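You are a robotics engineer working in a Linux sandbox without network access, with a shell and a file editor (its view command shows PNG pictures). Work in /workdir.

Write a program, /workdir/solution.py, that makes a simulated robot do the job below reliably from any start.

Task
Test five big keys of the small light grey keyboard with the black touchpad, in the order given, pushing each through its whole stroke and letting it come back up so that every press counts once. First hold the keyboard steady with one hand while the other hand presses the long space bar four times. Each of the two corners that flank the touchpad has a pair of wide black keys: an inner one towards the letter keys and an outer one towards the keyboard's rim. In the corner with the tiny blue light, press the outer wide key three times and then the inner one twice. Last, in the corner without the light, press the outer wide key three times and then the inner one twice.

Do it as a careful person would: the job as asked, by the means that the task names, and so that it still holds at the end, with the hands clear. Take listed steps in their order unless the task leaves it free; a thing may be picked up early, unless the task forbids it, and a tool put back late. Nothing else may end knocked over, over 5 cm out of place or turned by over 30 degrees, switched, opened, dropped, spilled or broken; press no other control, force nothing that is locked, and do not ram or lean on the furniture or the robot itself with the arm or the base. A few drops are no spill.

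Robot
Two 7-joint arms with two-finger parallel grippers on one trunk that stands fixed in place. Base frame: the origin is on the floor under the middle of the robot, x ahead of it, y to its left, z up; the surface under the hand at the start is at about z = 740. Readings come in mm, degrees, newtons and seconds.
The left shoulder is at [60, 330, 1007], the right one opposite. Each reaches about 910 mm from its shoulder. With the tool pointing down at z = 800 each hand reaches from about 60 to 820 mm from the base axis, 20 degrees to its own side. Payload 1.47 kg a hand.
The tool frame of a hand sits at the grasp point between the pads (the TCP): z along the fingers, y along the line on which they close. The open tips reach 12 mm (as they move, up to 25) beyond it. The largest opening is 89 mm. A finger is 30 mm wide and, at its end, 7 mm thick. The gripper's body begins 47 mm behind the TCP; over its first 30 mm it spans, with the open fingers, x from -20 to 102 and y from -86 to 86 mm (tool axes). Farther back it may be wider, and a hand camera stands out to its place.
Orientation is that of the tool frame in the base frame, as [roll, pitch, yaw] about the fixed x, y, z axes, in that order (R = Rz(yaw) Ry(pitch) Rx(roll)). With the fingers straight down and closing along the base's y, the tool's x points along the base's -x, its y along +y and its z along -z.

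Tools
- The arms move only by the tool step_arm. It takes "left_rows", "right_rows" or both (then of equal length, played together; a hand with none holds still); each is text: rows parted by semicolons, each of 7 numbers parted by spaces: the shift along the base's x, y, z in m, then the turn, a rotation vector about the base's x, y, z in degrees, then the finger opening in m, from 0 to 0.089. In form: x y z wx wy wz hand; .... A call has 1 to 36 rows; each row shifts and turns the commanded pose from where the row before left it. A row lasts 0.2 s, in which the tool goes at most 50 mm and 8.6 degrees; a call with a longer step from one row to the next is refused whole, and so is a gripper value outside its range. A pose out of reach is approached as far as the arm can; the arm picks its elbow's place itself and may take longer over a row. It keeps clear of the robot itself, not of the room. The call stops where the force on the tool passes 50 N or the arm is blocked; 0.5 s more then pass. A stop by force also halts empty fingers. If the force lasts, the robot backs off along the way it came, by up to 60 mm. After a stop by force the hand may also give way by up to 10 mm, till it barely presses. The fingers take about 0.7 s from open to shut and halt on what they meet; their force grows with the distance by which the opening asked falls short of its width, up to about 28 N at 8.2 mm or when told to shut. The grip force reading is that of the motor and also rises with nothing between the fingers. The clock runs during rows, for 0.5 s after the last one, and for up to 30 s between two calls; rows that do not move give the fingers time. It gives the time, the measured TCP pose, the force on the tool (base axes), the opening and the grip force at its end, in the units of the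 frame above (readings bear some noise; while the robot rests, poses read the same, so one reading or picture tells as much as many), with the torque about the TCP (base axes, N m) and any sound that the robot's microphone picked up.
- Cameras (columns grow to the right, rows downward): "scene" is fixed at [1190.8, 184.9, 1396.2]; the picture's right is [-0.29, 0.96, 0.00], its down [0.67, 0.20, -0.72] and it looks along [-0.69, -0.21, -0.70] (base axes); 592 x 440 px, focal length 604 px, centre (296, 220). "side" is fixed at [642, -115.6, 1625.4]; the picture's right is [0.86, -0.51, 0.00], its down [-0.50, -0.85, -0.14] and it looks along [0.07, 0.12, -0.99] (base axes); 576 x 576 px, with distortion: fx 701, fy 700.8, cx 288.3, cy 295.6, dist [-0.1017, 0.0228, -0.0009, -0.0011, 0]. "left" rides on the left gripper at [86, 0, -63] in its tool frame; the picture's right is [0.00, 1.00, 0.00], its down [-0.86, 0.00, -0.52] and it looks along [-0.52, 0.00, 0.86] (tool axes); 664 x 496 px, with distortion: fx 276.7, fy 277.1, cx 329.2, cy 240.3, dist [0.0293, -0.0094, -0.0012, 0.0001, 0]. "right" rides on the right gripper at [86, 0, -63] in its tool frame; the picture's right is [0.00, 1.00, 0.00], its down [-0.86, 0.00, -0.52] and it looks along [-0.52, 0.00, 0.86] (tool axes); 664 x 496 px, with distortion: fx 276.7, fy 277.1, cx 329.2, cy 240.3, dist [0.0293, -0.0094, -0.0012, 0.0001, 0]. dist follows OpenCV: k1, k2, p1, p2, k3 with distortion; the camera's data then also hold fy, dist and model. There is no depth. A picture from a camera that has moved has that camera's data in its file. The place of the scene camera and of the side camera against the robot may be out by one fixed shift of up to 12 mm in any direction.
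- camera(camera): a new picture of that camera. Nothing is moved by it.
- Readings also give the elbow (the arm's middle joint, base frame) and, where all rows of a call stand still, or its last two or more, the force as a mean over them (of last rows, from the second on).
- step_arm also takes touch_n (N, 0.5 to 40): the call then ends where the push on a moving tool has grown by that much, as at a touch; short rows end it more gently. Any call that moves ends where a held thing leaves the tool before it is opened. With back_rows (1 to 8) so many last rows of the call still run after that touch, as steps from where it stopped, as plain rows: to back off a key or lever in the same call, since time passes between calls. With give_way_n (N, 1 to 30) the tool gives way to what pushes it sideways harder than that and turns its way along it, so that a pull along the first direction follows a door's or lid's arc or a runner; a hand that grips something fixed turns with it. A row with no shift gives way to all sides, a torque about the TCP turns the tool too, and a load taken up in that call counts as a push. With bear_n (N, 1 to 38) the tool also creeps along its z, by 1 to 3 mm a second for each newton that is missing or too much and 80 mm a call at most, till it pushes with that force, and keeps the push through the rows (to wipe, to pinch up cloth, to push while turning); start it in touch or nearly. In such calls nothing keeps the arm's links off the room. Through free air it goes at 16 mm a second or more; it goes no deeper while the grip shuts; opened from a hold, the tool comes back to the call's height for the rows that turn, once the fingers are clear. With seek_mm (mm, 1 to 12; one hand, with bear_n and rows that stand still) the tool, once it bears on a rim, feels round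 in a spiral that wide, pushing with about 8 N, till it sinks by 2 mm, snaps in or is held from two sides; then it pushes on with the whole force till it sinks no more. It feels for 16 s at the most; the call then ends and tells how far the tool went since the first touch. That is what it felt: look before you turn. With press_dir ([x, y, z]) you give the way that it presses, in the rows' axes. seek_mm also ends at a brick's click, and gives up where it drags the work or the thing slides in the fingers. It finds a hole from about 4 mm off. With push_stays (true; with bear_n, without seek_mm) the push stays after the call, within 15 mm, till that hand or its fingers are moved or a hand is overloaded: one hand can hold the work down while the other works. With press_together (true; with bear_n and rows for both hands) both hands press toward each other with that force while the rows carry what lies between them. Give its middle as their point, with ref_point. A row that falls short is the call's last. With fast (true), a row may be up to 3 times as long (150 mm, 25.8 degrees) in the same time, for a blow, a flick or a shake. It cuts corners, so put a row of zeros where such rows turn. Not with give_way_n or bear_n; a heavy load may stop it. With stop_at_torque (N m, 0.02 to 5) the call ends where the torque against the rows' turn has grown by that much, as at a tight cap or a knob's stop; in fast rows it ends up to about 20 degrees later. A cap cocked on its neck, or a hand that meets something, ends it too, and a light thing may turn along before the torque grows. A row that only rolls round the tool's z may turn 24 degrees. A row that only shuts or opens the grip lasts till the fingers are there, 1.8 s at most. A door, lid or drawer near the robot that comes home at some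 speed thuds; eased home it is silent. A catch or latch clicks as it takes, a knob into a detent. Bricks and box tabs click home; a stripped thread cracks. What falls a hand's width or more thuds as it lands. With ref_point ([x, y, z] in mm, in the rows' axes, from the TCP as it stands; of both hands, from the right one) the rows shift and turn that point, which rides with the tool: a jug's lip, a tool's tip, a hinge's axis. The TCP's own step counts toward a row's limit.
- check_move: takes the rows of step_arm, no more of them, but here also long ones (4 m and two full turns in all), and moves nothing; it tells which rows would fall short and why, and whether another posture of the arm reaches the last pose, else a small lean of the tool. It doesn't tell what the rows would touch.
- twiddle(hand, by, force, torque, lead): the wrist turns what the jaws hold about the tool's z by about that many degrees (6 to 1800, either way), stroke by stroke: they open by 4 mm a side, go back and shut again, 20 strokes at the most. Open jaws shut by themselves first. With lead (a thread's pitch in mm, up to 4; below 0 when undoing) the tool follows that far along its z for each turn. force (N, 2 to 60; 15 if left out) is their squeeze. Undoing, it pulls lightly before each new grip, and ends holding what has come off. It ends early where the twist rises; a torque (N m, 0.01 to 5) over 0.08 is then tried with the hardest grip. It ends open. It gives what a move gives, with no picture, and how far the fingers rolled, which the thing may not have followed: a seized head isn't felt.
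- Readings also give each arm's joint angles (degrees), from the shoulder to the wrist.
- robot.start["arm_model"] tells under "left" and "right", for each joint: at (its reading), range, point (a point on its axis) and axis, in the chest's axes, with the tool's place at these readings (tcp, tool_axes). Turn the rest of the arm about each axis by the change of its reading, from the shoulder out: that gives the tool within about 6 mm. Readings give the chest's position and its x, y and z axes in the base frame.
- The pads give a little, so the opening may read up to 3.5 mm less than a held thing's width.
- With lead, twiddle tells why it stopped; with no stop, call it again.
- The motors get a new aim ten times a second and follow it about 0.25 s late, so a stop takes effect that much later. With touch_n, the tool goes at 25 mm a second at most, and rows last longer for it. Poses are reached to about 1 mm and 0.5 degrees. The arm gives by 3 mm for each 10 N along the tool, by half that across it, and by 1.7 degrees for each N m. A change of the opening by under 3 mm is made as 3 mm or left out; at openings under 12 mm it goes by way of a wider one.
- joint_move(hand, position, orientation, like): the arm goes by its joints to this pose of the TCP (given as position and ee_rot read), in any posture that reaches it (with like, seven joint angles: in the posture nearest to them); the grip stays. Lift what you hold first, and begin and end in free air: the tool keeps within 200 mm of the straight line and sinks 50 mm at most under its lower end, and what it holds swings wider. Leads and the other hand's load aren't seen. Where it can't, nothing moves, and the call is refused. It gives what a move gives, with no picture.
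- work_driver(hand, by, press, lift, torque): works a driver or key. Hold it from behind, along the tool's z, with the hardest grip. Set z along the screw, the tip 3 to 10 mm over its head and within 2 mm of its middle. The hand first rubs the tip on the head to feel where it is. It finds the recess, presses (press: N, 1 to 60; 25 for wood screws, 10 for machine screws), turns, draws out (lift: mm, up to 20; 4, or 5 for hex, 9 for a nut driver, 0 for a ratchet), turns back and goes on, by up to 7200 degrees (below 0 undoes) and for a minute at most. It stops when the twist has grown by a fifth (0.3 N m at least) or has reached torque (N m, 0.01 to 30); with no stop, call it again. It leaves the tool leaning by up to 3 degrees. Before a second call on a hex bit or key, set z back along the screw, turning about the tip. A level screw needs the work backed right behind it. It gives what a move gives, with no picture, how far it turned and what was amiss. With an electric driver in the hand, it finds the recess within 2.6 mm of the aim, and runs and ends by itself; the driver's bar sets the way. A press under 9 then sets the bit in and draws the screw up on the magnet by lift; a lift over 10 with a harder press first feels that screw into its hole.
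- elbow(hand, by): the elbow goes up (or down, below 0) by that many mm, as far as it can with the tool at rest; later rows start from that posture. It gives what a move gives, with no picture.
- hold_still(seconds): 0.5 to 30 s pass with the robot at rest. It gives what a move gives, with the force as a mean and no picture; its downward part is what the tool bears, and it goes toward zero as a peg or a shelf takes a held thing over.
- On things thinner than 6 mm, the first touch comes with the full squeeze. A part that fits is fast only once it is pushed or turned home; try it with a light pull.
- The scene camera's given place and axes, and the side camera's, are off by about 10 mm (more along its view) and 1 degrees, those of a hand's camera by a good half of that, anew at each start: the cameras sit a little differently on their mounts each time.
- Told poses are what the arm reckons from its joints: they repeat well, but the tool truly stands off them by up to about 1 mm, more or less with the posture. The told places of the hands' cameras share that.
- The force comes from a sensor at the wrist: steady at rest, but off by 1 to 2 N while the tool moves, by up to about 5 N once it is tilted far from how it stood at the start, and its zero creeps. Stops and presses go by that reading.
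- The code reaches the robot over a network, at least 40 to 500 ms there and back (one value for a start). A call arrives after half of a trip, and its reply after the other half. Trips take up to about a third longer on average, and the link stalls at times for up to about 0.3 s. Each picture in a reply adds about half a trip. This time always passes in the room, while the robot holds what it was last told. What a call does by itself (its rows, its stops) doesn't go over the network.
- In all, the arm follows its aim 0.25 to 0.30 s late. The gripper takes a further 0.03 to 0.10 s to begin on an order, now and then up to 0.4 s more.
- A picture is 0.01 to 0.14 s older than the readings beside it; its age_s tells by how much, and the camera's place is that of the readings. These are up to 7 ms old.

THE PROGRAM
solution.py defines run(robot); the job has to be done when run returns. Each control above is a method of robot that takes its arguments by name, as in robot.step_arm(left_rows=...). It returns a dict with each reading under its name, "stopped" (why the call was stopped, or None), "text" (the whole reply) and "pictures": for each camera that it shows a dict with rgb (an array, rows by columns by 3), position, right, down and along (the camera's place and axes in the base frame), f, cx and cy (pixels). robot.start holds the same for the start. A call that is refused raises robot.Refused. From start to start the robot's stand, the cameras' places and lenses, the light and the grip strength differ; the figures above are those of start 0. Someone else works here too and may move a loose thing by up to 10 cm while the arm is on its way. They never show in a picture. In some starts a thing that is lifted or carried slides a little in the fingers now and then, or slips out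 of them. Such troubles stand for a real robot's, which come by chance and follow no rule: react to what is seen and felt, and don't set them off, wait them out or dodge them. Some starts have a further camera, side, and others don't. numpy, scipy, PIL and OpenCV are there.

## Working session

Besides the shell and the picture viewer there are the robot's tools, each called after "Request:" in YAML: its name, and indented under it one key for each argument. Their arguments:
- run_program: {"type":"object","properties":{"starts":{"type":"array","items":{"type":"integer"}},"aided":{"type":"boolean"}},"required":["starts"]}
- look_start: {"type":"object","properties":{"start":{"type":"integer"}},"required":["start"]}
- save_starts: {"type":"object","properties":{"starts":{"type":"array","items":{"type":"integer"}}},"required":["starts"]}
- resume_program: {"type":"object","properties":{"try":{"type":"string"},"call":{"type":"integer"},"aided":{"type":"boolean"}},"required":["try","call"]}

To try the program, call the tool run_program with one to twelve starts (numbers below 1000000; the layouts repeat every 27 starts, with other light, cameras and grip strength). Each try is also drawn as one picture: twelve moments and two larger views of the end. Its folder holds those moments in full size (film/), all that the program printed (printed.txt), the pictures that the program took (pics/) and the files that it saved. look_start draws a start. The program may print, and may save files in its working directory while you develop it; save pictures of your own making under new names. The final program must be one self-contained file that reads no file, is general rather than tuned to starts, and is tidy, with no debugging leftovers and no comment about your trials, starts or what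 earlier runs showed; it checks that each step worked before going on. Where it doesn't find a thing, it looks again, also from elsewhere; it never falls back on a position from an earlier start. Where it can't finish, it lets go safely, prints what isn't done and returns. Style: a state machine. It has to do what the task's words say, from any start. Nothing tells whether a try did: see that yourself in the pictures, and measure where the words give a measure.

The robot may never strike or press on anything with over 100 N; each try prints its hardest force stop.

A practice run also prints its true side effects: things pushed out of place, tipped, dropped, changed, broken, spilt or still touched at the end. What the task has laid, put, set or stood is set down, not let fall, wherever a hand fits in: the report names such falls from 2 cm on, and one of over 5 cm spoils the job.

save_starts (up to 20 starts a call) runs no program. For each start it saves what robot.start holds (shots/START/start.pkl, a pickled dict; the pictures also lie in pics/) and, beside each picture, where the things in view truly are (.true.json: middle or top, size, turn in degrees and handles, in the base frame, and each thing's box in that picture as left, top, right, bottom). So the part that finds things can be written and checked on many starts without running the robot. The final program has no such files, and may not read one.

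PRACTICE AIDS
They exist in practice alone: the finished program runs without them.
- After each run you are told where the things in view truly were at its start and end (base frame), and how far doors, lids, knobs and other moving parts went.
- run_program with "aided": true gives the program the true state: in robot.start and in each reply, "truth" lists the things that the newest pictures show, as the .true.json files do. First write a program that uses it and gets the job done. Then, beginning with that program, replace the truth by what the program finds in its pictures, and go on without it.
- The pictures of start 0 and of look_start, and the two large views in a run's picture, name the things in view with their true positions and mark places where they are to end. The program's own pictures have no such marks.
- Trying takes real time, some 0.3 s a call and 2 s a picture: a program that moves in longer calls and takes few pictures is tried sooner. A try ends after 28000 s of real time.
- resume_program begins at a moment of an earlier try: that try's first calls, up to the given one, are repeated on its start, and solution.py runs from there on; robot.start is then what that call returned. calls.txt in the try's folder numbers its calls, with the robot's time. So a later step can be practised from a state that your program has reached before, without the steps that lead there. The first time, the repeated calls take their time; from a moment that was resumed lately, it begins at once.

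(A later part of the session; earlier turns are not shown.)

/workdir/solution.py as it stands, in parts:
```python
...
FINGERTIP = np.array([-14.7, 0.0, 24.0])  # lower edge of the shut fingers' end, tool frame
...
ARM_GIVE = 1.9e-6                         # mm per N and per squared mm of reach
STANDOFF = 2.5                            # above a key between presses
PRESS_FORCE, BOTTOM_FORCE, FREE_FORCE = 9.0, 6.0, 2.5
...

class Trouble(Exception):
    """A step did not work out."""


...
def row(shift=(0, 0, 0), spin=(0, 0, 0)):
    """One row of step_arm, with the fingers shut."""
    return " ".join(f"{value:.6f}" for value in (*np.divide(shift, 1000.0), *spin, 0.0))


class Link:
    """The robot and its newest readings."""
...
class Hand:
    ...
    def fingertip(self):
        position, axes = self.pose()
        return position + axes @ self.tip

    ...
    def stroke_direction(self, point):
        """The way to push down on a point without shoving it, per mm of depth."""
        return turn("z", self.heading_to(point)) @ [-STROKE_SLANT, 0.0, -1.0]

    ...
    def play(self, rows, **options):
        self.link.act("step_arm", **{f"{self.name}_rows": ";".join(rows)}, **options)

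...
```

```bash
cd /workdir && sed -n 421,1000p solution.py
```

```text
            try:
                state = state()
            except Trouble as trouble:
                print(f"{state.__name__}: {trouble}")
                self.troubles += 1
                state = self.recover if self.troubles < MAX_TROUBLES else self.finish

    # ---- states

    def prepare(self):
        """Shuts the fingers and brings both arms into their working posture."""
        self.link.act("step_arm", left_rows=row(), right_rows=row())
        for hand in self.hands:
            if not hand.unfolded:
                hand.unfold()
        return self.find

    def find(self):
        """Finds the keyboard roughly."""
        for view in self.overviews():
            score, pose = view.search(WORKSPACE, NO_CORRECTION, reach=350, swing=180)
            if score > 0.3:
                self.pose = pose
                return self.calibrate
        raise Trouble("no camera shows the keyboard")

    def calibrate(self):
        """Surveys the keyboard with each hand camera that has not been calibrated."""
        for hand in self.hands:
            hand.park()
        for hand in self.hands:
            if hand.mount is None:
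                self.survey(hand)
                hand.park()
        return self.choose

    def choose(self):
        """Takes up the next key and gives the hands their parts."""
        if not self.tests:
            return self.finish
        test = self.tests[0]
        middle = self.pose[:3]
        if test.held:
            self.presser = max(self.hands, key=lambda hand: abs(np.sin(np.radians(hand.heading_to(middle) - self.pose[3]))))
            return self.hold
        key_place = on_keyboard(self.pose, *self.key_of(test)[:2])
        self.presser = min(self.hands, key=lambda hand: hand.reach_to(key_place))
        self.other(self.presser).park()
        return self.aim

    def hold(self):
        """Pins the keyboard down by the bare patch on the free hand's side."""
        hand = self.other(self.presser)
        side = max((-1, 1), key=lambda s: hand.side * on_keyboard(self.pose, *BARE_PATCH[s])[1])
        heading = hand.heading_to(on_keyboard(self.pose, *BARE_PATCH[side]))
        heading += np.clip(wrap(self.pose[3] + 90 * (1 + side) - heading), -27, 27)
        place = self.approach(hand, heading, BARE_PATCH[side], CASE_TOP, standoff=5.0)
        down = hand.stroke_direction(place)
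        hand.play([row(0.7 * down)] * 18, touch_n=3.0)
        print("DBG touch", hand.fingertip() - place, self.link.reading["stopped"], self.link.clicks())
        if abs(hand.fingertip()[2] - place[2]) > 3.0:
            raise Trouble("the case is not at the height at which it was seen")
        hand.play([row()] * 6, bear_n=HOLD_FORCE, press_dir=down.tolist(), push_stays=True)
        self.holder = hand
        self.check_hold()
        return self.aim

    def aim(self):
        """Brings the fingertip just above the key."""
        hand, test = self.presser, self.tests[0]
        u, v, _, _ = self.key_of(test)
        heading = hand.heading_to(on_keyboard(self.pose, u, v))
        overhang = TIP_HALF_WIDTH * abs(np.cos(np.radians(heading - self.pose[3])))
        self.target = self.approach(hand, heading, (u, v + 0.35 * overhang * test.free_way), KEY_TOP, STANDOFF)
        return self.press

    def press(self):
        """One press. The stroke is a single brisk row, since a key that creeps past its click can bounce."""
        hand, test = self.presser, self.tests[0]
        if test.held:
            self.check_hold()
        down = hand.stroke_direction(self.target)
        depth = hand.fingertip()[2] - self.target[2] + hand.stroke_depth(self.target)
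        hand.play([row(depth * down)])
        clicks, stopped = self.link.clicks(), self.link.reading["stopped"]
        for _ in range(2):
            if not stopped and hand.push() < BOTTOM_FORCE:
                hand.play([row(3.0 * down)])
                clicks, stopped, depth = clicks + self.link.clicks(), self.link.reading["stopped"], depth + 3.0
        force, bottom = hand.push(), hand.fingertip()[2]
        hand.play([row(-depth * down)])
        clicks += self.link.clicks()
        test.left_to_press -= clicks
        print(f"{test.name}: {clicks} click, {force:.1f} N at the bottom")
        print("DBG", round(depth,1), round(bottom-self.target[2],1), (hand.fingertip()-self.target).round(1), round(hand.push(),1), self.holder and round(self.holder.push(),1))
        if stopped or not clicks or force < BOTTOM_FORCE:
            raise Trouble(f"the {test.name} did not go down as it should")
        if hand.push() > FREE_FORCE or hand.fingertip()[2] < bottom + KEY_TRAVEL + 0.5:
            raise Trouble(f"the finger did not come off the {test.name}")
        return self.press if test.left_to_press > 0 else self.leave_key

    def leave_key(self):
        """Lifts the pressing hand, and then the holding one."""
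        self.tests.pop(0)
        self.presser.rise()
        if self.holder is not None:
            self.presser.park()
            self.holder.rise()
            self.holder = None
        return self.choose

    def recover(self):
        """Takes both hands away and looks for the keyboard anew; presses done stay done."""
        self.tests = [test for test in self.tests if test.left_to_press > 0]
        self.holder = None
        for hand in self.hands:
            hand.rise()
        for hand in self.hands:
            hand.park()
        return self.prepare if self.tests else self.finish

    def finish(self):
        """Leaves the hands clear and tells how far the job got."""
        for withdraw in (Hand.rise, Hand.park):
            for hand in self.hands:
                try:
                    withdraw(hand)
                except Trouble as trouble:
                    print(f"finish: {trouble}")
        undone = [f"{test.name} ({test.left_to_press} presses)" for test in self.tests if test.left_to_press > 0]
        print("Not done: " + ", ".join(undone) if undone else "All five keys are tested.")
        return None

    # ---- parts of states

    def other(self, hand):
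        return self.hands[1 - self.hands.index(hand)]

    def key_of(self, test):
        return test.keys[self.lit_side if test.lit else -self.lit_side]

    def overviews(self):
        """Pictures of the table: from the fixed cameras, then from the hands at several places."""
        for camera in self.cameras:
            yield self.link.view(camera)
        for hand in self.hands:
            for y, heading in ((130.0, -20.0), (250.0, 10.0)):
                hand.move(np.array([640.0, y * hand.side, TABLE_Z + 170]), heading * hand.side, 45.0)
                yield self.link.view(hand.name)
            hand.park()

    def survey(self, hand):
        """Measures a hand's camera mount and fingertip, the keyboard's pose and the lit corner."""
        pose, mount, views = self.pose, NO_CORRECTION, []
        heading = hand.heading_to(pose[:3])
        for viewpoint in SURVEY_VIEWS:
            views.append(hand.look_at(pose[:3], heading, *viewpoint))
            seen = views[-1].locate(pose, mount)
            if len(views) > 1 and np.linalg.norm(seen[:2] - pose[:2]) > 20.0:
                raise Trouble("the keyboard was moved")
            pose, mount = fit_mount(views, seen, mount)
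        for view in views:
            view.match_keys(pose, mount)
        pose, mount = fit_mount(views, pose, mount)
        if any(len(view.keys) < 20 or np.median(np.abs(view.misses(pose, mount))) > 1.2 for view in views):
            raise Trouble("the views of the keyboard do not agree")

        blueness = {side: np.median([view.blueness(pose, mount, side) for view in views]) for side in (-1, 1)}
        if abs(blueness[1] - blueness[-1]) < 0.05:
            raise Trouble("the blue light does not show")
        position, axes = hand.pose()
        ahead, left = nose_offset(views, mount, position + axes @ NOSE, heading)
        hand.tip = FINGERTIP + axes.T @ turn("z", heading) @ [ahead, left, 0.0]
        hand.mount, hand.table_z = mount, pose[2]
        self.pose, self.lit_side = pose, max(blueness, key=blueness.get)
        print("DBG", hand.name, pose.round(1), mount.round(1), ahead, left, blueness, [len(v.keys) for v in views])

    def approach(self, hand, heading, spot, height, standoff):
        """Looks at the keyboard, then closely at a spot on it, and stops short of that. Returns its place."""
        self.pose[2] = hand.table_z
        for _ in range(3):
            self.pose = hand.look_at(self.pose[:3], heading, *WHOLE_VIEW).locate(self.pose, hand.mount)
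            place = on_keyboard(self.pose, *spot, height)
            down = hand.stroke_direction(place)
            if not hand.can_reach(place + hand.stroke_depth(place) * down, heading):
                raise Trouble(f"the {hand.name} hand cannot reach far enough")
            seen = hand.look_at(place, heading, *CLOSE_VIEW).pinpoint(self.pose, hand.mount, np.array(spot))
            print("DBG", hand.name, self.pose.round(1), spot, seen)
            if seen is not None:
                place = on_keyboard(self.pose, *seen, height)
                hand.move(place - 10.0 * down, heading, step=20.0)
                hand.move(place - standoff * down, heading, step=4.0)
                hand.tare()
                return place
        raise Trouble("the keyboard does not stay where it was seen")

    def check_hold(self):
        if self.holder.push() < HOLD_FORCE / 2:
            raise Trouble("the keyboard is not held")


def run(robot):
    KeyboardTest(robot).run()
```

```bash
cd /workdir && cp solution.py sol_v1_dbg.py && python3 - <<'E'
import re
s=open('solution.py').read()
s=re.sub(r'\n        if not hasattr\(self,"dbg"\).*', '', s)
s=s.replace('print("DBG touch",','DBG("touch",').replace('print("DBG", ','DBG(')
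s=s.replace('class Trouble(Exception):','def DBG(*a):\n    print(*a, file=open("dbg.txt", "a"))\n\n\nclass Trouble(Exception):')
s=s.replace('STANDOFF = 2.5 ','STANDOFF = 3.0 ')
open('solution.py','w').write(s)
E
grep -n DBG solution.py; cat runs/014_start13/printed.txt | head -70
```

```text
63:def DBG(*a):
483:        DBG("touch", hand.fingertip() - place, self.link.reading["stopped"], self.link.clicks())
518:        DBG(round(depth,1), round(bottom-self.target[2],1), (hand.fingertip()-self.target).round(1), round(hand.push(),1), self.holder and round(self.holder.push(),1))
599:        DBG(hand.name, pose.round(1), mount.round(1), ahead, left, blueness, [len(v.keys) for v in views])
611:            DBG(hand.name, self.pose.round(1), spot, seen)
DBG left [ 755.6    3.4  739.4 -124.3] [ 1.7  8.4 -3.9 -0.  -0.   0.2] 1.0 1.25 {-1: np.float32(0.33043814), 1: np.float32(0.012818091)} [44, 53, 44, 29, 29, 41]
DBG right [ 753.5    3.2  741.3 -124. ] [-7.9  2.7  0.  -0.2  0.  -0.6] -1.5 0.75 {-1: np.float32(0.33359534), 1: np.float32(0.014771286)} [37, 48, 43, 39, 33, 38]
DBG every row is in reach
DBG right hand would fall short: row 1 (row 1: the arm is stretched; short by 330.0 mm and 0.0 degrees; no clear posture reaches the last pose from here)
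DBG right [ 753.2    3.3  741.3 -123.9] (64.0, 14.0) [64.25403187 13.9640052 ]
DBG touch [-0.12517469 -0.54437863 -0.65115609] stopped in row 11 (right hand): the force on the tool changed by as much as was asked; the commanded pose now lies on the row's line, as far along as the tool got 0
DBG every row is in reach
DBG left hand would fall short: row 1 (row 1: the arm is stretched; short by 293.0 mm and 0.0 degrees; no clear posture reaches the last pose from here)
DBG left [ 755.7    3.5  739.4 -124.1] (0.0, np.float64(-38.65056785186305)) [ -0.23376083 -38.4014294 ]
space bar: 1 click, 10.0 N at the bottom
DBG 12.9 -1.0 [ 0.8 -0.   2. ] -0.0 8.7
space bar: 1 click, 7.8 N at the bottom
DBG 12.2 -0.6 [ 1.4 -0.1  2. ] -0.2 8.4
space bar: 1 click, 8.2 N at the bottom
DBG 12.2 -0.7 [ 0.9 -0.1  1.8] -0.1 8.3
space bar: 1 click, 8.1 N at the bottom
DBG 12.0 -0.7 [ 0.6 -0.2  1.6] -0.3 8.4
DBG left [ 756.1    3.4  739.4 -124.4] (-50.0, np.float64(33.16246147826327)) [-49.64057206  32.29286866]
outer key of the lit corner: 1 click, 9.5 N at the bottom
DBG 14.6 -0.4 [ 0.5 -0.4  2. ] 0.2 None
outer key of the lit corner: 1 click, 9.0 N at the bottom
DBG 14.2 -0.8 [ 0.5 -0.6  2. ] -0.0 None
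outer key of the lit corner: 1 click, 9.4 N at the bottom
DBG 14.2 -0.4 [ 0.1 -0.3  1.8] 0.2 None
DBG left [ 755.6    3.6  739.4 -124.1] (-47.0, np.float64(17.12806792217758)) [-47.01215284  16.59021024]
inner key of the lit corner: 1 click, 8.8 N at the bottom
DBG 14.1 -0.6 [ 0.6 -0.3  1.9] -0.3 None
inner key of the lit corner: 1 click, 8.7 N at the bottom
DBG 13.7 -0.5 [1.3 0.6 2. ] -0.1 None
DBG right [ 753.1    3.4  741.3 -123.6] (50.0, np.float64(34.51957839752233)) [50.02012462 34.10417356]
outer key of the unlit corner: 1 click, 7.1 N at the bottom
DBG 12.1 -2.7 [0.3 0.3 1.3] 0.1 None
outer key of the unlit corner: 1 click, 6.4 N at the bottom
DBG 11.8 -2.6 [0.3 0.9 0.9] -0.3 None
outer key of the unlit corner: 1 click, 6.0 N at the bottom
DBG 11.4 -2.5 [0.4 0.8 1.9] -0.1 None
DBG right [ 753.3    3.6  741.3 -123.6] (47.0, np.float64(15.766915406033872)) [47.22393099 15.29176618]
inner key of the unlit corner: 1 click, 8.4 N at the bottom
DBG 13.0 -2.6 [-0.2 -0.3  2. ] -0.0 None
inner key of the unlit corner: 1 click, 8.6 N at the bottom
DBG 12.3 -2.6 [-0.3 -0.2  2. ] -0.2 None
All five keys are tested.
```

Request:
run_program:
  starts: [100,101,102,103,104,105]

```text
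start 100: the program ran to its end; ended at 147 s after 112 calls; force stops 0; side effects: none; picture: runs/015_start100/film.png
truly, at the start (base frame, mm): mini keyboard middle [754.0, 3.0, 746.0], turned -124.0 degrees; space key middle [722.0, 24.0, 754.0], slid to -0.0 (shut 0.0, open 1.0); play key middle [809.0, 26.0, 754.0], slid to -0.0 (shut 0.0, open 1.0); stop key middle [795.0, 32.0, 754.0], slid to -0.0 (shut 0.0, open 1.0); copy key middle [753.0, -57.0, 754.0], slid to -0.0 (shut 0.0, open 1.0); mute key middle [742.0, -46.0, 754.0], slid to -0.0 (shut 0.0, open 1.0); memory stick middle [565.0, -332.0, 775.0], turned -90.0 degrees; usb hub middle [565.0, -360.0, 749.0], turned -90.0 degrees; del key middle [707.0, 1.0, 754.0], slid to -0.0 (shut 0.0, open 1.0); enter key middle [695.0, -16.0, 754.0], slid to -0.0 (shut 0.0, open 1.0); fn key middle [738.0, 48.0, 754.0], slid to -0.0 (shut 0.0, open 1.0); back arrow key middle [709.0, -14.0, 754.0], slid to -0.0 (shut 0.0, open 1.0); dot key middle [715.0, -5.0, 754.0], slid to -0.0 (shut 0.0, open 1.0); forward arrow key middle [702.0, -23.0, 754.0], slid to -0.0 (shut 0.0, open 1.0); alt key middle [746.0, 59.0, 754.0], slid to -0.0 (shut 0.0, open 1.0); comma key middle [721.0, 5.0, 754.0], slid to -0.0 (shut 0.0, open 1.0)
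truly, at the end (base frame, mm): mini keyboard middle [755.0, 3.0, 746.0], turned -124.0 degrees; space key middle [723.0, 24.0, 754.0], slid to -0.0 (shut 0.0, open 1.0); play key middle [810.0, 26.0, 754.0], slid to -0.0 (shut 0.0, open 1.0); stop key middle [796.0, 32.0, 754.0], slid to -0.0 (shut 0.0, open 1.0); copy key middle [754.0, -57.0, 754.0], slid to -0.0 (shut 0.0, open 1.0); mute key middle [743.0, -46.0, 754.0], slid to -0.0 (shut 0.0, open 1.0); memory stick middle [565.0, -332.0, 775.0], turned -90.0 degrees; usb hub middle [565.0, -360.0, 749.0], turned -90.0 degrees; touch screen middle [741.0, -283.0, 765.0], turned -94.0 degrees; reversing camera lead middle [683.0, -77.0, 744.0]; equals key middle [721.0, -48.0, 754.0], slid to -0.0 (shut 0.0, open 1.0); close bracket key middle [713.0, -43.0, 754.0], slid to -0.0 (shut 0.0, open 1.0); slash key middle [705.0, -38.0, 754.0], slid to -0.0 (shut 0.0, open 1.0); up arrow key middle [697.0, -32.0, 754.0], slid to -0.0 (shut 0.0, open 1.0); ctrl key middle [755.0, 71.0, 754.0], slid to -0.0 (shut 0.0, open 1.0); coiled black cable middle [808.0, 153.0, 747.0]
truly, parts that move: space key slides from 0 (shut) to 1 (open) mm: -0 at the start, -0 to 1 on the way, -0 at the end; play key slides from 0 (shut) to 1 (open) mm: -0 at the start, -0 to 1 on the way, -0 at the end; stop key slides from 0 (shut) to 1 (open) mm: -0 at the start, -0 to 1 on the way, -0 at the end; copy key slides from 0 (shut) to 1 (open) mm: -0 at the start, -0 to 1 on the way, -0 at the end; mute key slides from 0 (shut) to 1 (open) mm: -0 at the start, -0 to 1 on the way, -0 at the end; del key slides from 0 (shut) to 1 (open) mm: -0 at the start, -0 to -0 on the way, -0 at the end; enter key slides from 0 (shut) to 1 (open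) mm: -0 at the start, -0 to -0 on the way, -0 at the end; fn key slides from 0 (shut) to 1 (open) mm: -0 at the start, -0 to -0 on the way, -0 at the end
space bar: 1 click, 8.1 N at the bottom
space bar: 1 click, 7.4 N at the bottom
space bar: 1 click, 6.9 N at the bottom
space bar: 1 click, 7.6 N at the bottom
outer key of the lit corner: 1 click, 8.9 N at the bottom
outer key of the lit corner: 1 click, 8.4 N at the bottom
outer key of the lit corner: 1 click, 8.4 N at the bottom
inner key of the lit corner: 1 click, 8.6 N at the bottom
inner key of the lit corner: 1 click, 8.5 N at the bottom
outer key of the unlit corner: 1 click, 8.7 N at the bottom
outer key of the unlit corner: 1 click, 6.9 N at the bottom
outer key of the unlit corner: 1 click, 6.5 N at the bottom
inner key of the unlit corner: 1 click, 8.8 N at the bottom
inner key of the unlit corner: 1 click, 8.9 N at the bottom
All five keys are tested.

start 101: the program ran to its end; ended at 153 s after 113 calls; force stops 1, the hardest at 50 N; side effects: none; picture: runs/015_start101/film.png
truly, at the start (base frame, mm): mini keyboard middle [704.0, -47.0, 746.0], turned -124.0 degrees; space key middle [672.0, -26.0, 754.0], slid to -0.0 (shut 0.0, open 1.0); play key middle [759.0, -24.0, 754.0], slid to -0.0 (shut 0.0, open 1.0); stop key middle [745.0, -18.0, 754.0], slid to -0.0 (shut 0.0, open 1.0); copy key middle [703.0, -107.0, 754.0], slid to -0.0 (shut 0.0, open 1.0); mute key middle [692.0, -96.0, 754.0], slid to -0.0 (shut 0.0, open 1.0); memory stick middle [515.0, -382.0, 775.0], turned -90.0 degrees; usb hub middle [515.0, -410.0, 749.0], turned -90.0 degrees; fn key middle [688.0, -2.0, 754.0], slid to -0.0 (shut 0.0, open 1.0); alt key middle [696.0, 9.0, 754.0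], slid to -0.0 (shut 0.0, open 1.0); ctrl key middle [704.0, 21.0, 754.0], slid to -0.0 (shut 0.0, open 1.0); del key middle [657.0, -49.0, 754.0], slid to -0.0 (shut 0.0, open 1.0); letter c key middle [703.0, 1.0, 754.0], slid to -0.0 (shut 0.0, open 1.0); letter v key middle [696.0, -8.0, 754.0], slid to -0.0 (shut 0.0, open 1.0); letter x key middle [709.0, 10.0, 754.0], slid to -0.0 (shut 0.0, open 1.0); letter b key middle [690.0, -17.0, 754.0], slid to -0.0 (shut 0.0, open 1.0)
truly, at the end (base frame, mm): mini keyboard middle [704.0, -47.0, 746.0], turned -124.0 degrees; space key middle [673.0, -25.0, 754.0], slid to -0.0 (shut 0.0, open 1.0); play key middle [759.0, -24.0, 754.0], slid to -0.0 (shut 0.0, open 1.0); stop key middle [745.0, -18.0, 754.0], slid to -0.0 (shut 0.0, open 1.0); copy key middle [703.0, -106.0, 754.0], slid to -0.0 (shut 0.0, open 1.0); mute key middle [692.0, -96.0, 754.0], slid to -0.0 (shut 0.0, open 1.0); memory stick middle [515.0, -382.0, 775.0], turned -90.0 degrees; touch screen middle [691.0, -333.0, 765.0], turned -94.0 degrees; reversing camera lead middle [633.0, -127.0, 744.0]; equals key middle [670.0, -98.0, 754.0], slid to -0.0 (shut 0.0, open 1.0); close bracket key middle [662.0, -93.0, 754.0], slid to -0.0 (shut 0.0, open 1.0); slash key middle [654.0, -87.0, 754.0], slid to -0.0 (shut 0.0, open 1.0); up arrow key middle [646.0, -82.0, 754.0], slid to -0.0 (shut 0.0, open 1.0); usb hub middle [515.0, -410.0, 749.0], turned -90.0 degrees; minus key middle [676.0, -89.0, 754.0], slid to -0.0 (shut 0.0, open 1.0); open bracket key middle [668.0, -83.0, 754.0], slid to -0.0 (shut 0.0, open 1.0)
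truly, parts that move: space key slides from 0 (shut) to 1 (open) mm: -0 at the start, -0 to 1 on the way, -0 at the end; play key slides from 0 (shut) to 1 (open) mm: -0 at the start, -0 to 1 on the way, -0 at the end; stop key slides from 0 (shut) to 1 (open) mm: -0 at the start, -0 to 1 on the way, -0 at the end; copy key slides from 0 (shut) to 1 (open) mm: -0 at the start, -0 to 1 on the way, -0 at the end; mute key slides from 0 (shut) to 1 (open) mm: -0 at the start, -0 to 1 on the way, -0 at the end; fn key slides from 0 (shut) to 1 (open) mm: -0 at the start, -0 to -0 on the way, -0 at the end; alt key slides from 0 (shut) to 1 (open) mm: -0 at the start, -0 to -0 on the way, -0 at the end; ctrl key slides from 0 (shut) to 1 (open) mm: -0 at the start, -0 to -0 on the way, -0 at the end
space bar: 1 click, 8.7 N at the bottom
space bar: 1 click, 7.2 N at the bottom
space bar: 1 click, 7.9 N at the bottom
space bar: 1 click, 8.2 N at the bottom
outer key of the lit corner: 1 click, 7.7 N at the bottom
outer key of the lit corner: 1 click, 8.7 N at the bottom
outer key of the lit corner: 1 click, 9.2 N at the bottom
inner key of the lit corner: 1 click, 8.5 N at the bottom
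inner key of the lit corner: 3 click, 1.5 N at the bottom
press: the inner key of the lit corner did not go down as it should
outer key of the unlit corner: 1 click, 9.0 N at the bottom
outer key of the unlit corner: 1 click, 10.1 N at the bottom
outer key of the unlit corner: 1 click, 9.3 N at the bottom
inner key of the unlit corner: 1 click, 9.3 N at the bottom
inner key of the unlit corner: 1 click, 7.6 N at the bottom
All five keys are tested.

start 102: the program ran to its end; ended at 132 s after 112 calls; force stops 0; side effects: none; picture: runs/015_start102/film.png
truly, at the start (base frame, mm): mini keyboard middle [754.0, 3.0, 746.0], turned -124.0 degrees; space key middle [722.0, 24.0, 754.0], slid to -0.0 (shut 0.0, open 1.0); play key middle [809.0, 26.0, 754.0], slid to -0.0 (shut 0.0, open 1.0); stop key middle [795.0, 32.0, 754.0], slid to -0.0 (shut 0.0, open 1.0); copy key middle [753.0, -57.0, 754.0], slid to -0.0 (shut 0.0, open 1.0); mute key middle [742.0, -46.0, 754.0], slid to -0.0 (shut 0.0, open 1.0); ctrl key middle [754.0, 71.0, 754.0], slid to -0.0 (shut 0.0, open 1.0); coiled black cable middle [808.0, 153.0, 747.0]; alt key middle [746.0, 59.0, 754.0], slid to -0.0 (shut 0.0, open 1.0); memory stick middle [565.0, -332.0, 775.0], turned -90.0 degrees; letter z key middle [765.0, 70.0, 754.0], slid to -0.0 (shut 0.0, open 1.0); fn key middle [738.0, 48.0, 754.0], slid to -0.0 (shut 0.0, open 1.0); letter x key middle [759.0, 60.0, 754.0], slid to -0.0 (shut 0.0, open 1.0); letter c key middle [753.0, 51.0, 754.0], slid to -0.0 (shut 0.0, open 1.0); letter a key middle [773.0, 64.0, 754.0], slid to -0.0 (shut 0.0, open 1.0); letter v key middle [746.0, 42.0, 754.0], slid to -0.0 (shut 0.0, open 1.0)
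truly, at the end (base frame, mm): mini keyboard middle [755.0, 3.0, 746.0], turned -124.0 degrees; space key middle [723.0, 24.0, 754.0], slid to -0.0 (shut 0.0, open 1.0); play key middle [810.0, 26.0, 754.0], slid to -0.0 (shut 0.0, open 1.0); stop key middle [795.0, 32.0, 754.0], slid to -0.0 (shut 0.0, open 1.0); copy key middle [753.0, -57.0, 754.0], slid to -0.0 (shut 0.0, open 1.0); mute key middle [743.0, -46.0, 754.0], slid to -0.0 (shut 0.0, open 1.0); memory stick middle [565.0, -332.0, 775.0], turned -90.0 degrees; usb hub middle [565.0, -360.0, 749.0], turned -90.0 degrees; touch screen middle [741.0, -283.0, 765.0], turned -94.0 degrees; reversing camera lead middle [683.0, -77.0, 744.0]; equals key middle [720.0, -48.0, 754.0], slid to -0.0 (shut 0.0, open 1.0); close bracket key middle [712.0, -43.0, 754.0], slid to -0.0 (shut 0.0, open 1.0); slash key middle [705.0, -38.0, 754.0], slid to -0.0 (shut 0.0, open 1.0); up arrow key middle [697.0, -32.0, 754.0], slid to -0.0 (shut 0.0, open 1.0); ctrl key middle [754.0, 71.0, 754.0], slid to -0.0 (shut 0.0, open 1.0); alt key middle [746.0, 59.0, 754.0], slid to -0.0 (shut 0.0, open 1.0)
truly, parts that move: space key slides from 0 (shut) to 1 (open) mm: -0 at the start, -0 to 1 on the way, -0 at the end; play key slides from 0 (shut) to 1 (open) mm: -0 at the start, -0 to 1 on the way, -0 at the end; stop key slides from 0 (shut) to 1 (open) mm: -0 at the start, -0 to 1 on the way, -0 at the end; copy key slides from 0 (shut) to 1 (open) mm: -0 at the start, -0 to 1 on the way, -0 at the end; mute key slides from 0 (shut) to 1 (open) mm: -0 at the start, -0 to 1 on the way, -0 at the end; ctrl key slides from 0 (shut) to 1 (open) mm: -0 at the start, -0 to -0 on the way, -0 at the end; alt key slides from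 0 (shut) to 1 (open) mm: -0 at the start, -0 to -0 on the way, -0 at the end; letter z key slides from 0 (shut) to 1 (open) mm: -0 at the start, -0 to -0 on the way, -0 at the end
space bar: 1 click, 8.2 N at the bottom
space bar: 1 click, 6.1 N at the bottom
space bar: 1 click, 8.5 N at the bottom
space bar: 1 click, 8.7 N at the bottom
outer key of the lit corner: 1 click, 8.6 N at the bottom
outer key of the lit corner: 1 click, 9.4 N at the bottom
outer key of the lit corner: 1 click, 9.1 N at the bottom
inner key of the lit corner: 1 click, 7.4 N at the bottom
inner key of the lit corner: 1 click, 8.3 N at the bottom
outer key of the unlit corner: 1 click, 7.5 N at the bottom
outer key of the unlit corner: 1 click, 7.5 N at the bottom
outer key of the unlit corner: 1 click, 6.0 N at the bottom
inner key of the unlit corner: 1 click, 7.9 N at the bottom
inner key of the unlit corner: 1 click, 8.5 N at the bottom
All five keys are tested.

start 103: the program ran to its end; ended at 135 s after 110 calls; force stops 0; side effects: none; picture: runs/015_start103/film.png
truly, at the start (base frame, mm): mini keyboard middle [704.0, -47.0, 746.0], turned -124.0 degrees; space key middle [672.0, -26.0, 754.0], slid to -0.0 (shut 0.0, open 1.0); play key middle [759.0, -24.0, 754.0], slid to -0.0 (shut 0.0, open 1.0); stop key middle [745.0, -18.0, 754.0], slid to -0.0 (shut 0.0, open 1.0); copy key middle [703.0, -107.0, 754.0], slid to -0.0 (shut 0.0, open 1.0); mute key middle [692.0, -96.0, 754.0], slid to -0.0 (shut 0.0, open 1.0); ctrl key middle [704.0, 21.0, 754.0], slid to -0.0 (shut 0.0, open 1.0); alt key middle [696.0, 9.0, 754.0], slid to -0.0 (shut 0.0, open 1.0); fn key middle [688.0, -2.0, 754.0], slid to -0.0 (shut 0.0, open 1.0); letter x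 key middle [709.0, 10.0, 754.0], slid to -0.0 (shut 0.0, open 1.0); letter z key middle [715.0, 20.0, 754.0], slid to -0.0 (shut 0.0, open 1.0); letter c key middle [703.0, 1.0, 754.0], slid to -0.0 (shut 0.0, open 1.0); letter v key middle [696.0, -8.0, 754.0], slid to -0.0 (shut 0.0, open 1.0); del key middle [657.0, -49.0, 754.0], slid to -0.0 (shut 0.0, open 1.0); letter b key middle [690.0, -17.0, 754.0], slid to -0.0 (shut 0.0, open 1.0); letter n key middle [684.0, -27.0, 754.0], slid to -0.0 (shut 0.0, open 1.0)
truly, at the end (base frame, mm): mini keyboard middle [705.0, -47.0, 746.0], turned -124.0 degrees; space key middle [673.0, -25.0, 754.0], slid to -0.0 (shut 0.0, open 1.0); play key middle [760.0, -23.0, 754.0], slid to -0.0 (shut 0.0, open 1.0); stop key middle [746.0, -17.0, 754.0], slid to -0.0 (shut 0.0, open 1.0); copy key middle [704.0, -106.0, 754.0], slid to -0.0 (shut 0.0, open 1.0); mute key middle [693.0, -95.0, 754.0], slid to -0.0 (shut 0.0, open 1.0); memory stick middle [515.0, -382.0, 775.0], turned -90.0 degrees; touch screen middle [691.0, -333.0, 765.0], turned -94.0 degrees; reversing camera lead middle [633.0, -127.0, 744.0]; equals key middle [671.0, -98.0, 754.0], slid to -0.0 (shut 0.0, open 1.0); close bracket key middle [663.0, -93.0, 754.0], slid to -0.0 (shut 0.0, open 1.0); slash key middle [655.0, -87.0, 754.0], slid to -0.0 (shut 0.0, open 1.0); usb hub middle [515.0, -410.0, 749.0], turned -90.0 degrees; up arrow key middle [647.0, -82.0, 754.0], slid to -0.0 (shut 0.0, open 1.0); minus key middle [677.0, -89.0, 754.0], slid to -0.0 (shut 0.0, open 1.0); open bracket key middle [669.0, -83.0, 754.0], slid to -0.0 (shut 0.0, open 1.0)
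truly, parts that move: space key slides from 0 (shut) to 1 (open) mm: -0 at the start, -0 to 1 on the way, -0 at the end; play key slides from 0 (shut) to 1 (open) mm: -0 at the start, -0 to 1 on the way, -0 at the end; stop key slides from 0 (shut) to 1 (open) mm: -0 at the start, -0 to 1 on the way, -0 at the end; copy key slides from 0 (shut) to 1 (open) mm: -0 at the start, -0 to 1 on the way, -0 at the end; mute key slides from 0 (shut) to 1 (open) mm: -0 at the start, -0 to 1 on the way, -0 at the end; ctrl key slides from 0 (shut) to 1 (open) mm: -0 at the start, -0 to -0 on the way, -0 at the end; alt key slides from 0 (shut) to 1 (open) mm: -0 at the start, -0 to -0 on the way, -0 at the end; fn key slides from 0 (shut) to 1 (open) mm: -0 at the start, -0 to -0 on the way, -0 at the end
space bar: 1 click, 8.5 N at the bottom
space bar: 1 click, 7.9 N at the bottom
space bar: 1 click, 8.8 N at the bottom
space bar: 1 click, 7.5 N at the bottom
outer key of the lit corner: 1 click, 9.2 N at the bottom
outer key of the lit corner: 1 click, 9.6 N at the bottom
outer key of the lit corner: 1 click, 9.3 N at the bottom
inner key of the lit corner: 1 click, 9.2 N at the bottom
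inner key of the lit corner: 1 click, 7.8 N at the bottom
outer key of the unlit corner: 1 click, 9.2 N at the bottom
outer key of the unlit corner: 1 click, 8.4 N at the bottom
outer key of the unlit corner: 1 click, 9.6 N at the bottom
inner key of the unlit corner: 1 click, 9.2 N at the bottom
inner key of the unlit corner: 1 click, 8.6 N at the bottom
All five keys are tested.

start 104: the program ran to its end; ended at 135 s after 113 calls; force stops 0; side effects: none; picture: runs/015_start104/film.png
truly, at the start (base frame, mm): mini keyboard middle [754.0, 3.0, 746.0], turned -124.0 degrees; space key middle [722.0, 24.0, 754.0], slid to -0.0 (shut 0.0, open 1.0); play key middle [809.0, 26.0, 754.0], slid to -0.0 (shut 0.0, open 1.0); stop key middle [795.0, 32.0, 754.0], slid to -0.0 (shut 0.0, open 1.0); copy key middle [753.0, -57.0, 754.0], slid to -0.0 (shut 0.0, open 1.0); mute key middle [742.0, -46.0, 754.0], slid to -0.0 (shut 0.0, open 1.0); memory stick middle [565.0, -332.0, 775.0], turned -90.0 degrees; usb hub middle [565.0, -360.0, 749.0], turned -90.0 degrees; reversing camera lead middle [683.0, -77.0, 744.0]; up arrow key middle [696.0, -32.0, 754.0], slid to -0.0 (shut 0.0, open 1.0); slash key middle [704.0, -38.0, 754.0], slid to -0.0 (shut 0.0, open 1.0); touch screen middle [741.0, -283.0, 765.0], turned -94.0 degrees; enter key middle [695.0, -16.0, 754.0], slid to -0.0 (shut 0.0, open 1.0); close bracket key middle [712.0, -43.0, 754.0], slid to -0.0 (shut 0.0, open 1.0); forward arrow key middle [702.0, -23.0, 754.0], slid to -0.0 (shut 0.0, open 1.0); equals key middle [720.0, -48.0, 754.0], slid to -0.0 (shut 0.0, open 1.0)
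truly, at the end (base frame, mm): mini keyboard middle [755.0, 3.0, 746.0], turned -124.0 degrees; space key middle [723.0, 24.0, 754.0], slid to -0.0 (shut 0.0, open 1.0); play key middle [810.0, 26.0, 754.0], slid to -0.0 (shut 0.0, open 1.0); stop key middle [795.0, 32.0, 754.0], slid to -0.0 (shut 0.0, open 1.0); copy key middle [753.0, -57.0, 754.0], slid to -0.0 (shut 0.0, open 1.0); mute key middle [743.0, -46.0, 754.0], slid to -0.0 (shut 0.0, open 1.0); memory stick middle [565.0, -332.0, 775.0], turned -90.0 degrees; usb hub middle [565.0, -360.0, 749.0], turned -90.0 degrees; touch screen middle [741.0, -283.0, 765.0], turned -94.0 degrees; reversing camera lead middle [683.0, -77.0, 744.0]; equals key middle [720.0, -48.0, 754.0], slid to -0.0 (shut 0.0, open 1.0); close bracket key middle [712.0, -43.0, 754.0], slid to -0.0 (shut 0.0, open 1.0); slash key middle [704.0, -38.0, 754.0], slid to -0.0 (shut 0.0, open 1.0); up arrow key middle [696.0, -32.0, 754.0], slid to -0.0 (shut 0.0, open 1.0); ctrl key middle [754.0, 71.0, 754.0], slid to -0.0 (shut 0.0, open 1.0); coiled black cable middle [808.0, 153.0, 747.0]
truly, parts that move: space key slides from 0 (shut) to 1 (open) mm: -0 at the start, -0 to 1 on the way, -0 at the end; play key slides from 0 (shut) to 1 (open) mm: -0 at the start, -0 to 1 on the way, -0 at the end; stop key slides from 0 (shut) to 1 (open) mm: -0 at the start, -0 to 1 on the way, -0 at the end; copy key slides from 0 (shut) to 1 (open) mm: -0 at the start, -0 to 1 on the way, -0 at the end; mute key slides from 0 (shut) to 1 (open) mm: -0 at the start, -0 to 1 on the way, -0 at the end; up arrow key slides from 0 (shut) to 1 (open) mm: -0 at the start, -0 to -0 on the way, -0 at the end; slash key slides from 0 (shut) to 1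 (open) mm: -0 at the start, -0 to -0 on the way, -0 at the end; enter key slides from 0 (shut) to 1 (open) mm: -0 at the start, -0 to -0 on the way, -0 at the end
space bar: 1 click, 7.9 N at the bottom
space bar: 1 click, 7.9 N at the bottom
space bar: 1 click, 9.0 N at the bottom
space bar: 1 click, 8.3 N at the bottom
outer key of the lit corner: 1 click, 7.5 N at the bottom
outer key of the lit corner: 1 click, 8.0 N at the bottom
outer key of the lit corner: 1 click, 7.8 N at the bottom
inner key of the lit corner: 1 click, 8.8 N at the bottom
inner key of the lit corner: 1 click, 7.7 N at the bottom
outer key of the unlit corner: 1 click, 8.9 N at the bottom
outer key of the unlit corner: 1 click, 8.1 N at the bottom
outer key of the unlit corner: 1 click, 8.8 N at the bottom
inner key of the unlit corner: 1 click, 8.9 N at the bottom
inner key of the unlit corner: 1 click, 7.2 N at the bottom
All five keys are tested.

start 105: the program ran to its end; ended at 137 s after 112 calls; force stops 0; side effects: none; picture: runs/015_start105/film.png
truly, at the start (base frame, mm): mini keyboard middle [754.0, 3.0, 746.0], turned -124.0 degrees; space key middle [722.0, 24.0, 754.0], slid to -0.0 (shut 0.0, open 1.0); play key middle [809.0, 26.0, 754.0], slid to -0.0 (shut 0.0, open 1.0); stop key middle [795.0, 32.0, 754.0], slid to -0.0 (shut 0.0, open 1.0); copy key middle [753.0, -57.0, 754.0], slid to -0.0 (shut 0.0, open 1.0); mute key middle [742.0, -46.0, 754.0], slid to -0.0 (shut 0.0, open 1.0); memory stick middle [565.0, -332.0, 775.0], turned -90.0 degrees; usb hub middle [565.0, -360.0, 749.0], turned -90.0 degrees; touch screen middle [741.0, -283.0, 765.0], turned -94.0 degrees; reversing camera lead middle [683.0, -77.0, 744.0]; hub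 cable middle [716.0, -464.0, 747.0]; up arrow key middle [696.0, -32.0, 754.0], slid to -0.0 (shut 0.0, open 1.0); slash key middle [704.0, -38.0, 754.0], slid to -0.0 (shut 0.0, open 1.0); close bracket key middle [712.0, -43.0, 754.0], slid to -0.0 (shut 0.0, open 1.0); equals key middle [720.0, -48.0, 754.0], slid to -0.0 (shut 0.0, open 1.0); forward arrow key middle [702.0, -23.0, 754.0], slid to -0.0 (shut 0.0, open 1.0)
truly, at the end (base frame, mm): mini keyboard middle [755.0, 3.0, 746.0], turned -124.0 degrees; space key middle [723.0, 24.0, 754.0], slid to -0.0 (shut 0.0, open 1.0); play key middle [810.0, 26.0, 754.0], slid to -0.0 (shut 0.0, open 1.0); stop key middle [796.0, 32.0, 754.0], slid to -0.0 (shut 0.0, open 1.0); copy key middle [754.0, -57.0, 754.0], slid to -0.0 (shut 0.0, open 1.0); mute key middle [743.0, -46.0, 754.0], slid to -0.0 (shut 0.0, open 1.0); memory stick middle [565.0, -332.0, 775.0], turned -90.0 degrees; usb hub middle [565.0, -360.0, 749.0], turned -90.0 degrees; touch screen middle [741.0, -283.0, 765.0], turned -94.0 degrees; reversing camera lead middle [683.0, -77.0, 744.0]; equals key middle [721.0, -48.0, 754.0], slid to -0.0 (shut 0.0, open 1.0); close bracket key middle [713.0, -43.0, 754.0], slid to -0.0 (shut 0.0, open 1.0); slash key middle [705.0, -38.0, 754.0], slid to -0.0 (shut 0.0, open 1.0); up arrow key middle [697.0, -32.0, 754.0], slid to -0.0 (shut 0.0, open 1.0); ctrl key middle [754.0, 71.0, 754.0], slid to -0.0 (shut 0.0, open 1.0); alt key middle [747.0, 59.0, 754.0], slid to -0.0 (shut 0.0, open 1.0)
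truly, parts that move: space key slides from 0 (shut) to 1 (open) mm: -0 at the start, -0 to 1 on the way, -0 at the end; play key slides from 0 (shut) to 1 (open) mm: -0 at the start, -0 to 1 on the way, -0 at the end; stop key slides from 0 (shut) to 1 (open) mm: -0 at the start, -0 to 1 on the way, -0 at the end; copy key slides from 0 (shut) to 1 (open) mm: -0 at the start, -0 to 1 on the way, -0 at the end; mute key slides from 0 (shut) to 1 (open) mm: -0 at the start, -0 to 1 on the way, -0 at the end; up arrow key slides from 0 (shut) to 1 (open) mm: -0 at the start, -0 to -0 on the way, -0 at the end; slash key slides from 0 (shut) to 1 (open) mm: -0 at the start, -0 to -0 on the way, -0 at the end; close bracket key slides from 0 (shut) to 1 (open) mm: -0 at the start, -0 to -0 on the way, -0 at the end
space bar: 1 click, 6.9 N at the bottom
space bar: 1 click, 7.6 N at the bottom
space bar: 1 click, 8.7 N at the bottom
space bar: 1 click, 6.6 N at the bottom
outer key of the lit corner: 1 click, 8.8 N at the bottom
outer key of the lit corner: 1 click, 9.6 N at the bottom
outer key of the lit corner: 1 click, 8.8 N at the bottom
inner key of the lit corner: 1 click, 9.5 N at the bottom
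inner key of the lit corner: 1 click, 8.4 N at the bottom
outer key of the unlit corner: 1 click, 8.8 N at the bottom
outer key of the unlit corner: 1 click, 7.0 N at the bottom
outer key of the unlit corner: 1 click, 7.8 N at the bottom
inner key of the unlit corner: 1 click, 10.3 N at the bottom
inner key of the unlit corner: 1 click, 7.6 N at the bottom
All five keys are tested.
```

```bash
cd /workdir/runs/015_start101 && ls . pics | head -80; cat dbg.txt; grep -n "" calls.txt | sed -n 66,95p | cut -c1-420
```

```text
.:
calls.txt
dbg.txt
film
film.png
pics
printed.txt
solution.py

pics:
000_left.json
000_left.png
000_right.json
000_right.png
000_scene.json
000_scene.png
000_side.json
000_side.png
005_side.json
005_side.png
008_left.json
008_left.png
010_left.json
010_left.png
013_left.json
013_left.png
015_left.json
015_left.png
018_left.json
018_left.png
020_left.json
020_left.png
024_right.json
024_right.png
026_right.json
026_right.png
029_right.json
029_right.png
031_right.json
031_right.png
034_right.json
034_right.png
036_right.json
036_right.png
040_right.json
040_right.png
043_right.json
043_right.png
051_left.json
051_left.png
055_left.json
055_left.png
073_right.json
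073_right.png
076_right.json
076_right.png
090_right.json
090_right.png
093_right.json
093_right.png
105_side.json
105_side.png
108_right.json
108_right.png
111_right.json
111_right.png
124_right.json
124_right.png
127_right.json
127_right.png
left [ 704.3  -46.9  740.3 -124. ] [ 0.3  3.2  4.  -0.1  0.   0.3] 0.0 0.0 {-1: np.float32(0.2717854), 1: np.float32(0.011602201)} [43, 63, 50, 47, 39, 48]
right [ 704.4  -46.6  740.5 -123.9] [ -0.6   6.6 -16.3  -0.2  -0.1   0.2] -0.25 0.25 {-1: np.float32(0.26820287), 1: np.float32(0.035151094)} [37, 56, 49, 40, 32, 36]
right [ 704.4  -46.8  740.5 -123.9] (64.0, 14.0) [64.03842165 13.76381947]
touch [ 0.17375667 -0.17553545  0.01266241] stopped in row 12 (right hand): the force on the tool changed by as much as was asked; the commanded pose now lies on the row's line, as far along as the tool got 0
left [ 704.3  -47.1  740.3 -123.9] (0.0, np.float64(-38.44495596477932)) [ -0.15363614 -38.58998507]
13.0 -1.8 [0.4 0.1 3.2] 0.2 10.3
12.7 -1.7 [ 1.  -0.8  3. ] -0.2 10.4
12.5 -1.9 [ 0.9 -0.6  3.1] -0.3 10.3
12.6 -1.9 [ 1.  -0.9  3.2] -0.1 10.5
right [ 704.5  -47.   740.5 -124. ] (-50.0, np.float64(34.56137849481447)) [-49.84810892  34.63012205]
13.7 -1.8 [ 0.9 -0.6  2.6] -0.3 None
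13.6 -1.7 [1.2 0.2 3.9] 0.2 None
14.9 -1.8 [0.5 1.1 2.5] -0.2 None
right [ 704.9  -46.8  740.5 -123.7] (-47.0, np.float64(15.720402979567346)) [-46.99754786  15.5387313 ]
12.7 -2.0 [ 0.8 -0.4  2.3] -0.1 None
13.0 -1.0 [ 3.6 -0.2 11.1] -0.7 None
right [ 704.6  -46.9  740.5 -123.8] (50.0, np.float64(34.427366609172736)) [49.97420783 34.26629251]
12.5 -2.1 [1.3 0.5 2.9] -0.3 None
11.9 -2.0 [ 1.5 -0.5  3.3] 0.0 None
12.3 -2.0 [ 1.2 -0.1  2.8] -0.2 None
right [ 704.5  -46.6  740.5 -123.9] (47.0, np.float64(15.81411560035701)) [47.10965492 15.67467169]
12.3 -2.0 [1.  0.1 3. ] 0.1 None
11.8 -2.0 [0.9 0.2 3.3] -0.0 None
66:66 95.4 s step_arm
67:67 96.3 s step_arm
68:68 97.4 s step_arm
69:69 98.4 s step_arm
70:70 99.4 s step_arm
71:71 100.8 s step_arm
72:72 102.8 s step_arm
73:73 103.0 s camera
74:74 103.4 s check_move
75:75 105.2 s step_arm
76:76 105.4 s camera
77:77 107.5 s step_arm
78:78 109.3 s step_arm
79:79 110.5 s step_arm
80:80 111.6 s step_arm
81:81 112.8 s step_arm
82:82 113.7 s step_arm
83:83 115.1 s step_arm
84:84 118.0 s step_arm
85:85 119.1 s step_arm
86:86 119.3 s camera
87:87 123.5 s step_arm
88:88 123.8 s camera
89:89 124.3 s check_move
90:90 125.8 s step_arm
91:91 126.1 s camera
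92:92 128.0 s step_arm
93:93 129.6 s step_arm
94:94 130.5 s step_arm
95:95 131.5 s step_arm
```

View /workdir/runs/015_start101/film.png

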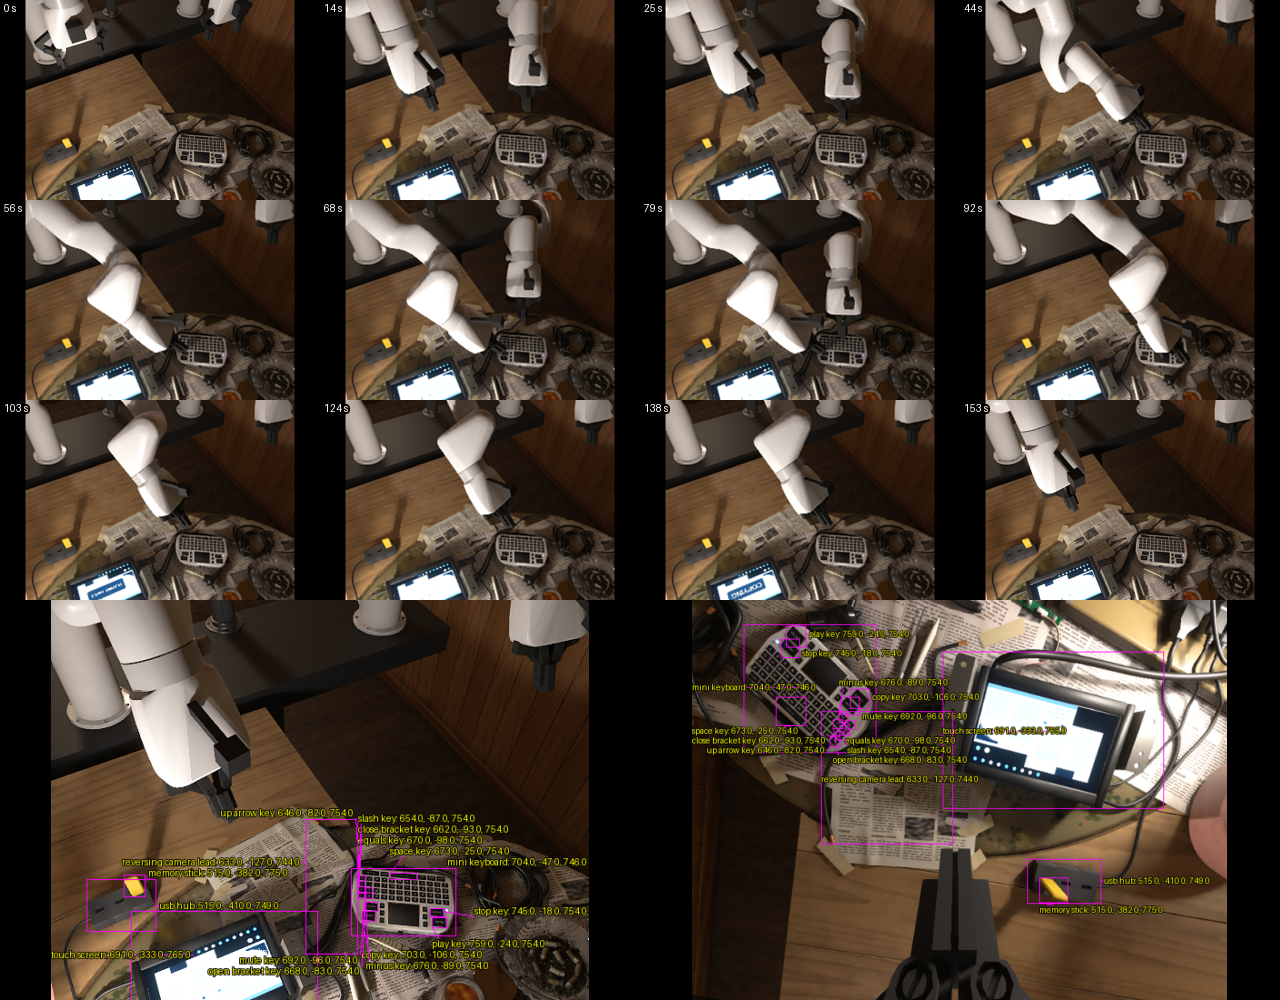

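```bash
cd /workdir && cp solution.py sol_v2_dbg.py && cat sol_v2_dbg.py | sed '/^def run(robot):/,$d' > solution.py && cat >> solution.py <<'E'
def run(robot):
    link = Link(robot)
    r = robot.start
    print(r["text"][:900])
    class H: pass
    hand = Hand.__new__(Hand)
    hand.link, hand.name, hand.side, hand.tip = link, "right", -1, FINGERTIP
    hand.shoulder = np.array([60., -330, 1007])
    tip = hand.fingertip()
    down = hand.stroke_direction(tip)
    for k in range(3):
        hand.play([row(13.0 * down)])
        r = link.reading
        print("down", r["stopped"], r.get("heard"), np.round(hand.fingertip(), 1), r["right_ft_force"], r["right_joint angles"], r["right_elbow"], r["clock"])
        hand.play([row(-13.0 * down)])
        r = link.reading
        print("up", r["stopped"], r.get("heard"), np.round(hand.fingertip(), 1), r["right_ft_force"], r["right_joint angles"], r["right_elbow"], r["clock"])
E
cat kin.py | head -80
```

```text
import numpy as np, pickle
from scipy.spatial.transform import Rotation as Rot
from scipy.optimize import least_squares
from dev import *
class Arm:
    def __init__(s,start,h):
        m=start['arm_model'][h]
        A=np.array(start['chest axes'],float).T; o=np.array(start['chest position'],float)
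        s.at=np.array(m['at']); s.lim=np.array(m['range'])
        s.pt=np.array(m['point'])@A.T+o; s.ax=np.array(m['axis'])@A.T; s.ax/=np.linalg.norm(s.ax,axis=1)[:,None]
        s.p=A@np.array(m['tcp'])+o; s.R=A@np.array(m['tool_axes']).T
    def fk(s,q):
        R=np.eye(3); t=np.zeros(3); P=[];A=[]
        Rs=Rot.from_rotvec(s.ax*np.radians(q-s.at)[:,None]).as_matrix()
        for i in range(7):
            P.append(R@s.pt[i]+t); A.append(R@s.ax[i])
            t=t+R@(s.pt[i]-Rs[i]@s.pt[i]); R=R@Rs[i]
        return R@s.p+t,R@s.R,np.array(P),np.array(A)
    def jac(s,q,tip=np.zeros(3)):
        p,R,P,A=s.fk(q); p=p+R@tip
        return np.vstack([np.cross(A,p-P).T,A.T])
    def ik(s,p,R,q0,w=0.02):
        def f(q):
            pp,RR,_,_=s.fk(q)
            return np.r_[pp-p,3*Rot.from_matrix(RR@R.T).as_rotvec(degrees=True),w*(q-q0)]
        r=least_squares(f,np.clip(q0,s.lim[:,0]+1,s.lim[:,1]-1),bounds=(s.lim[:,0],s.lim[:,1]))
        return r.x,np.linalg.norm(r.fun[:6])
```

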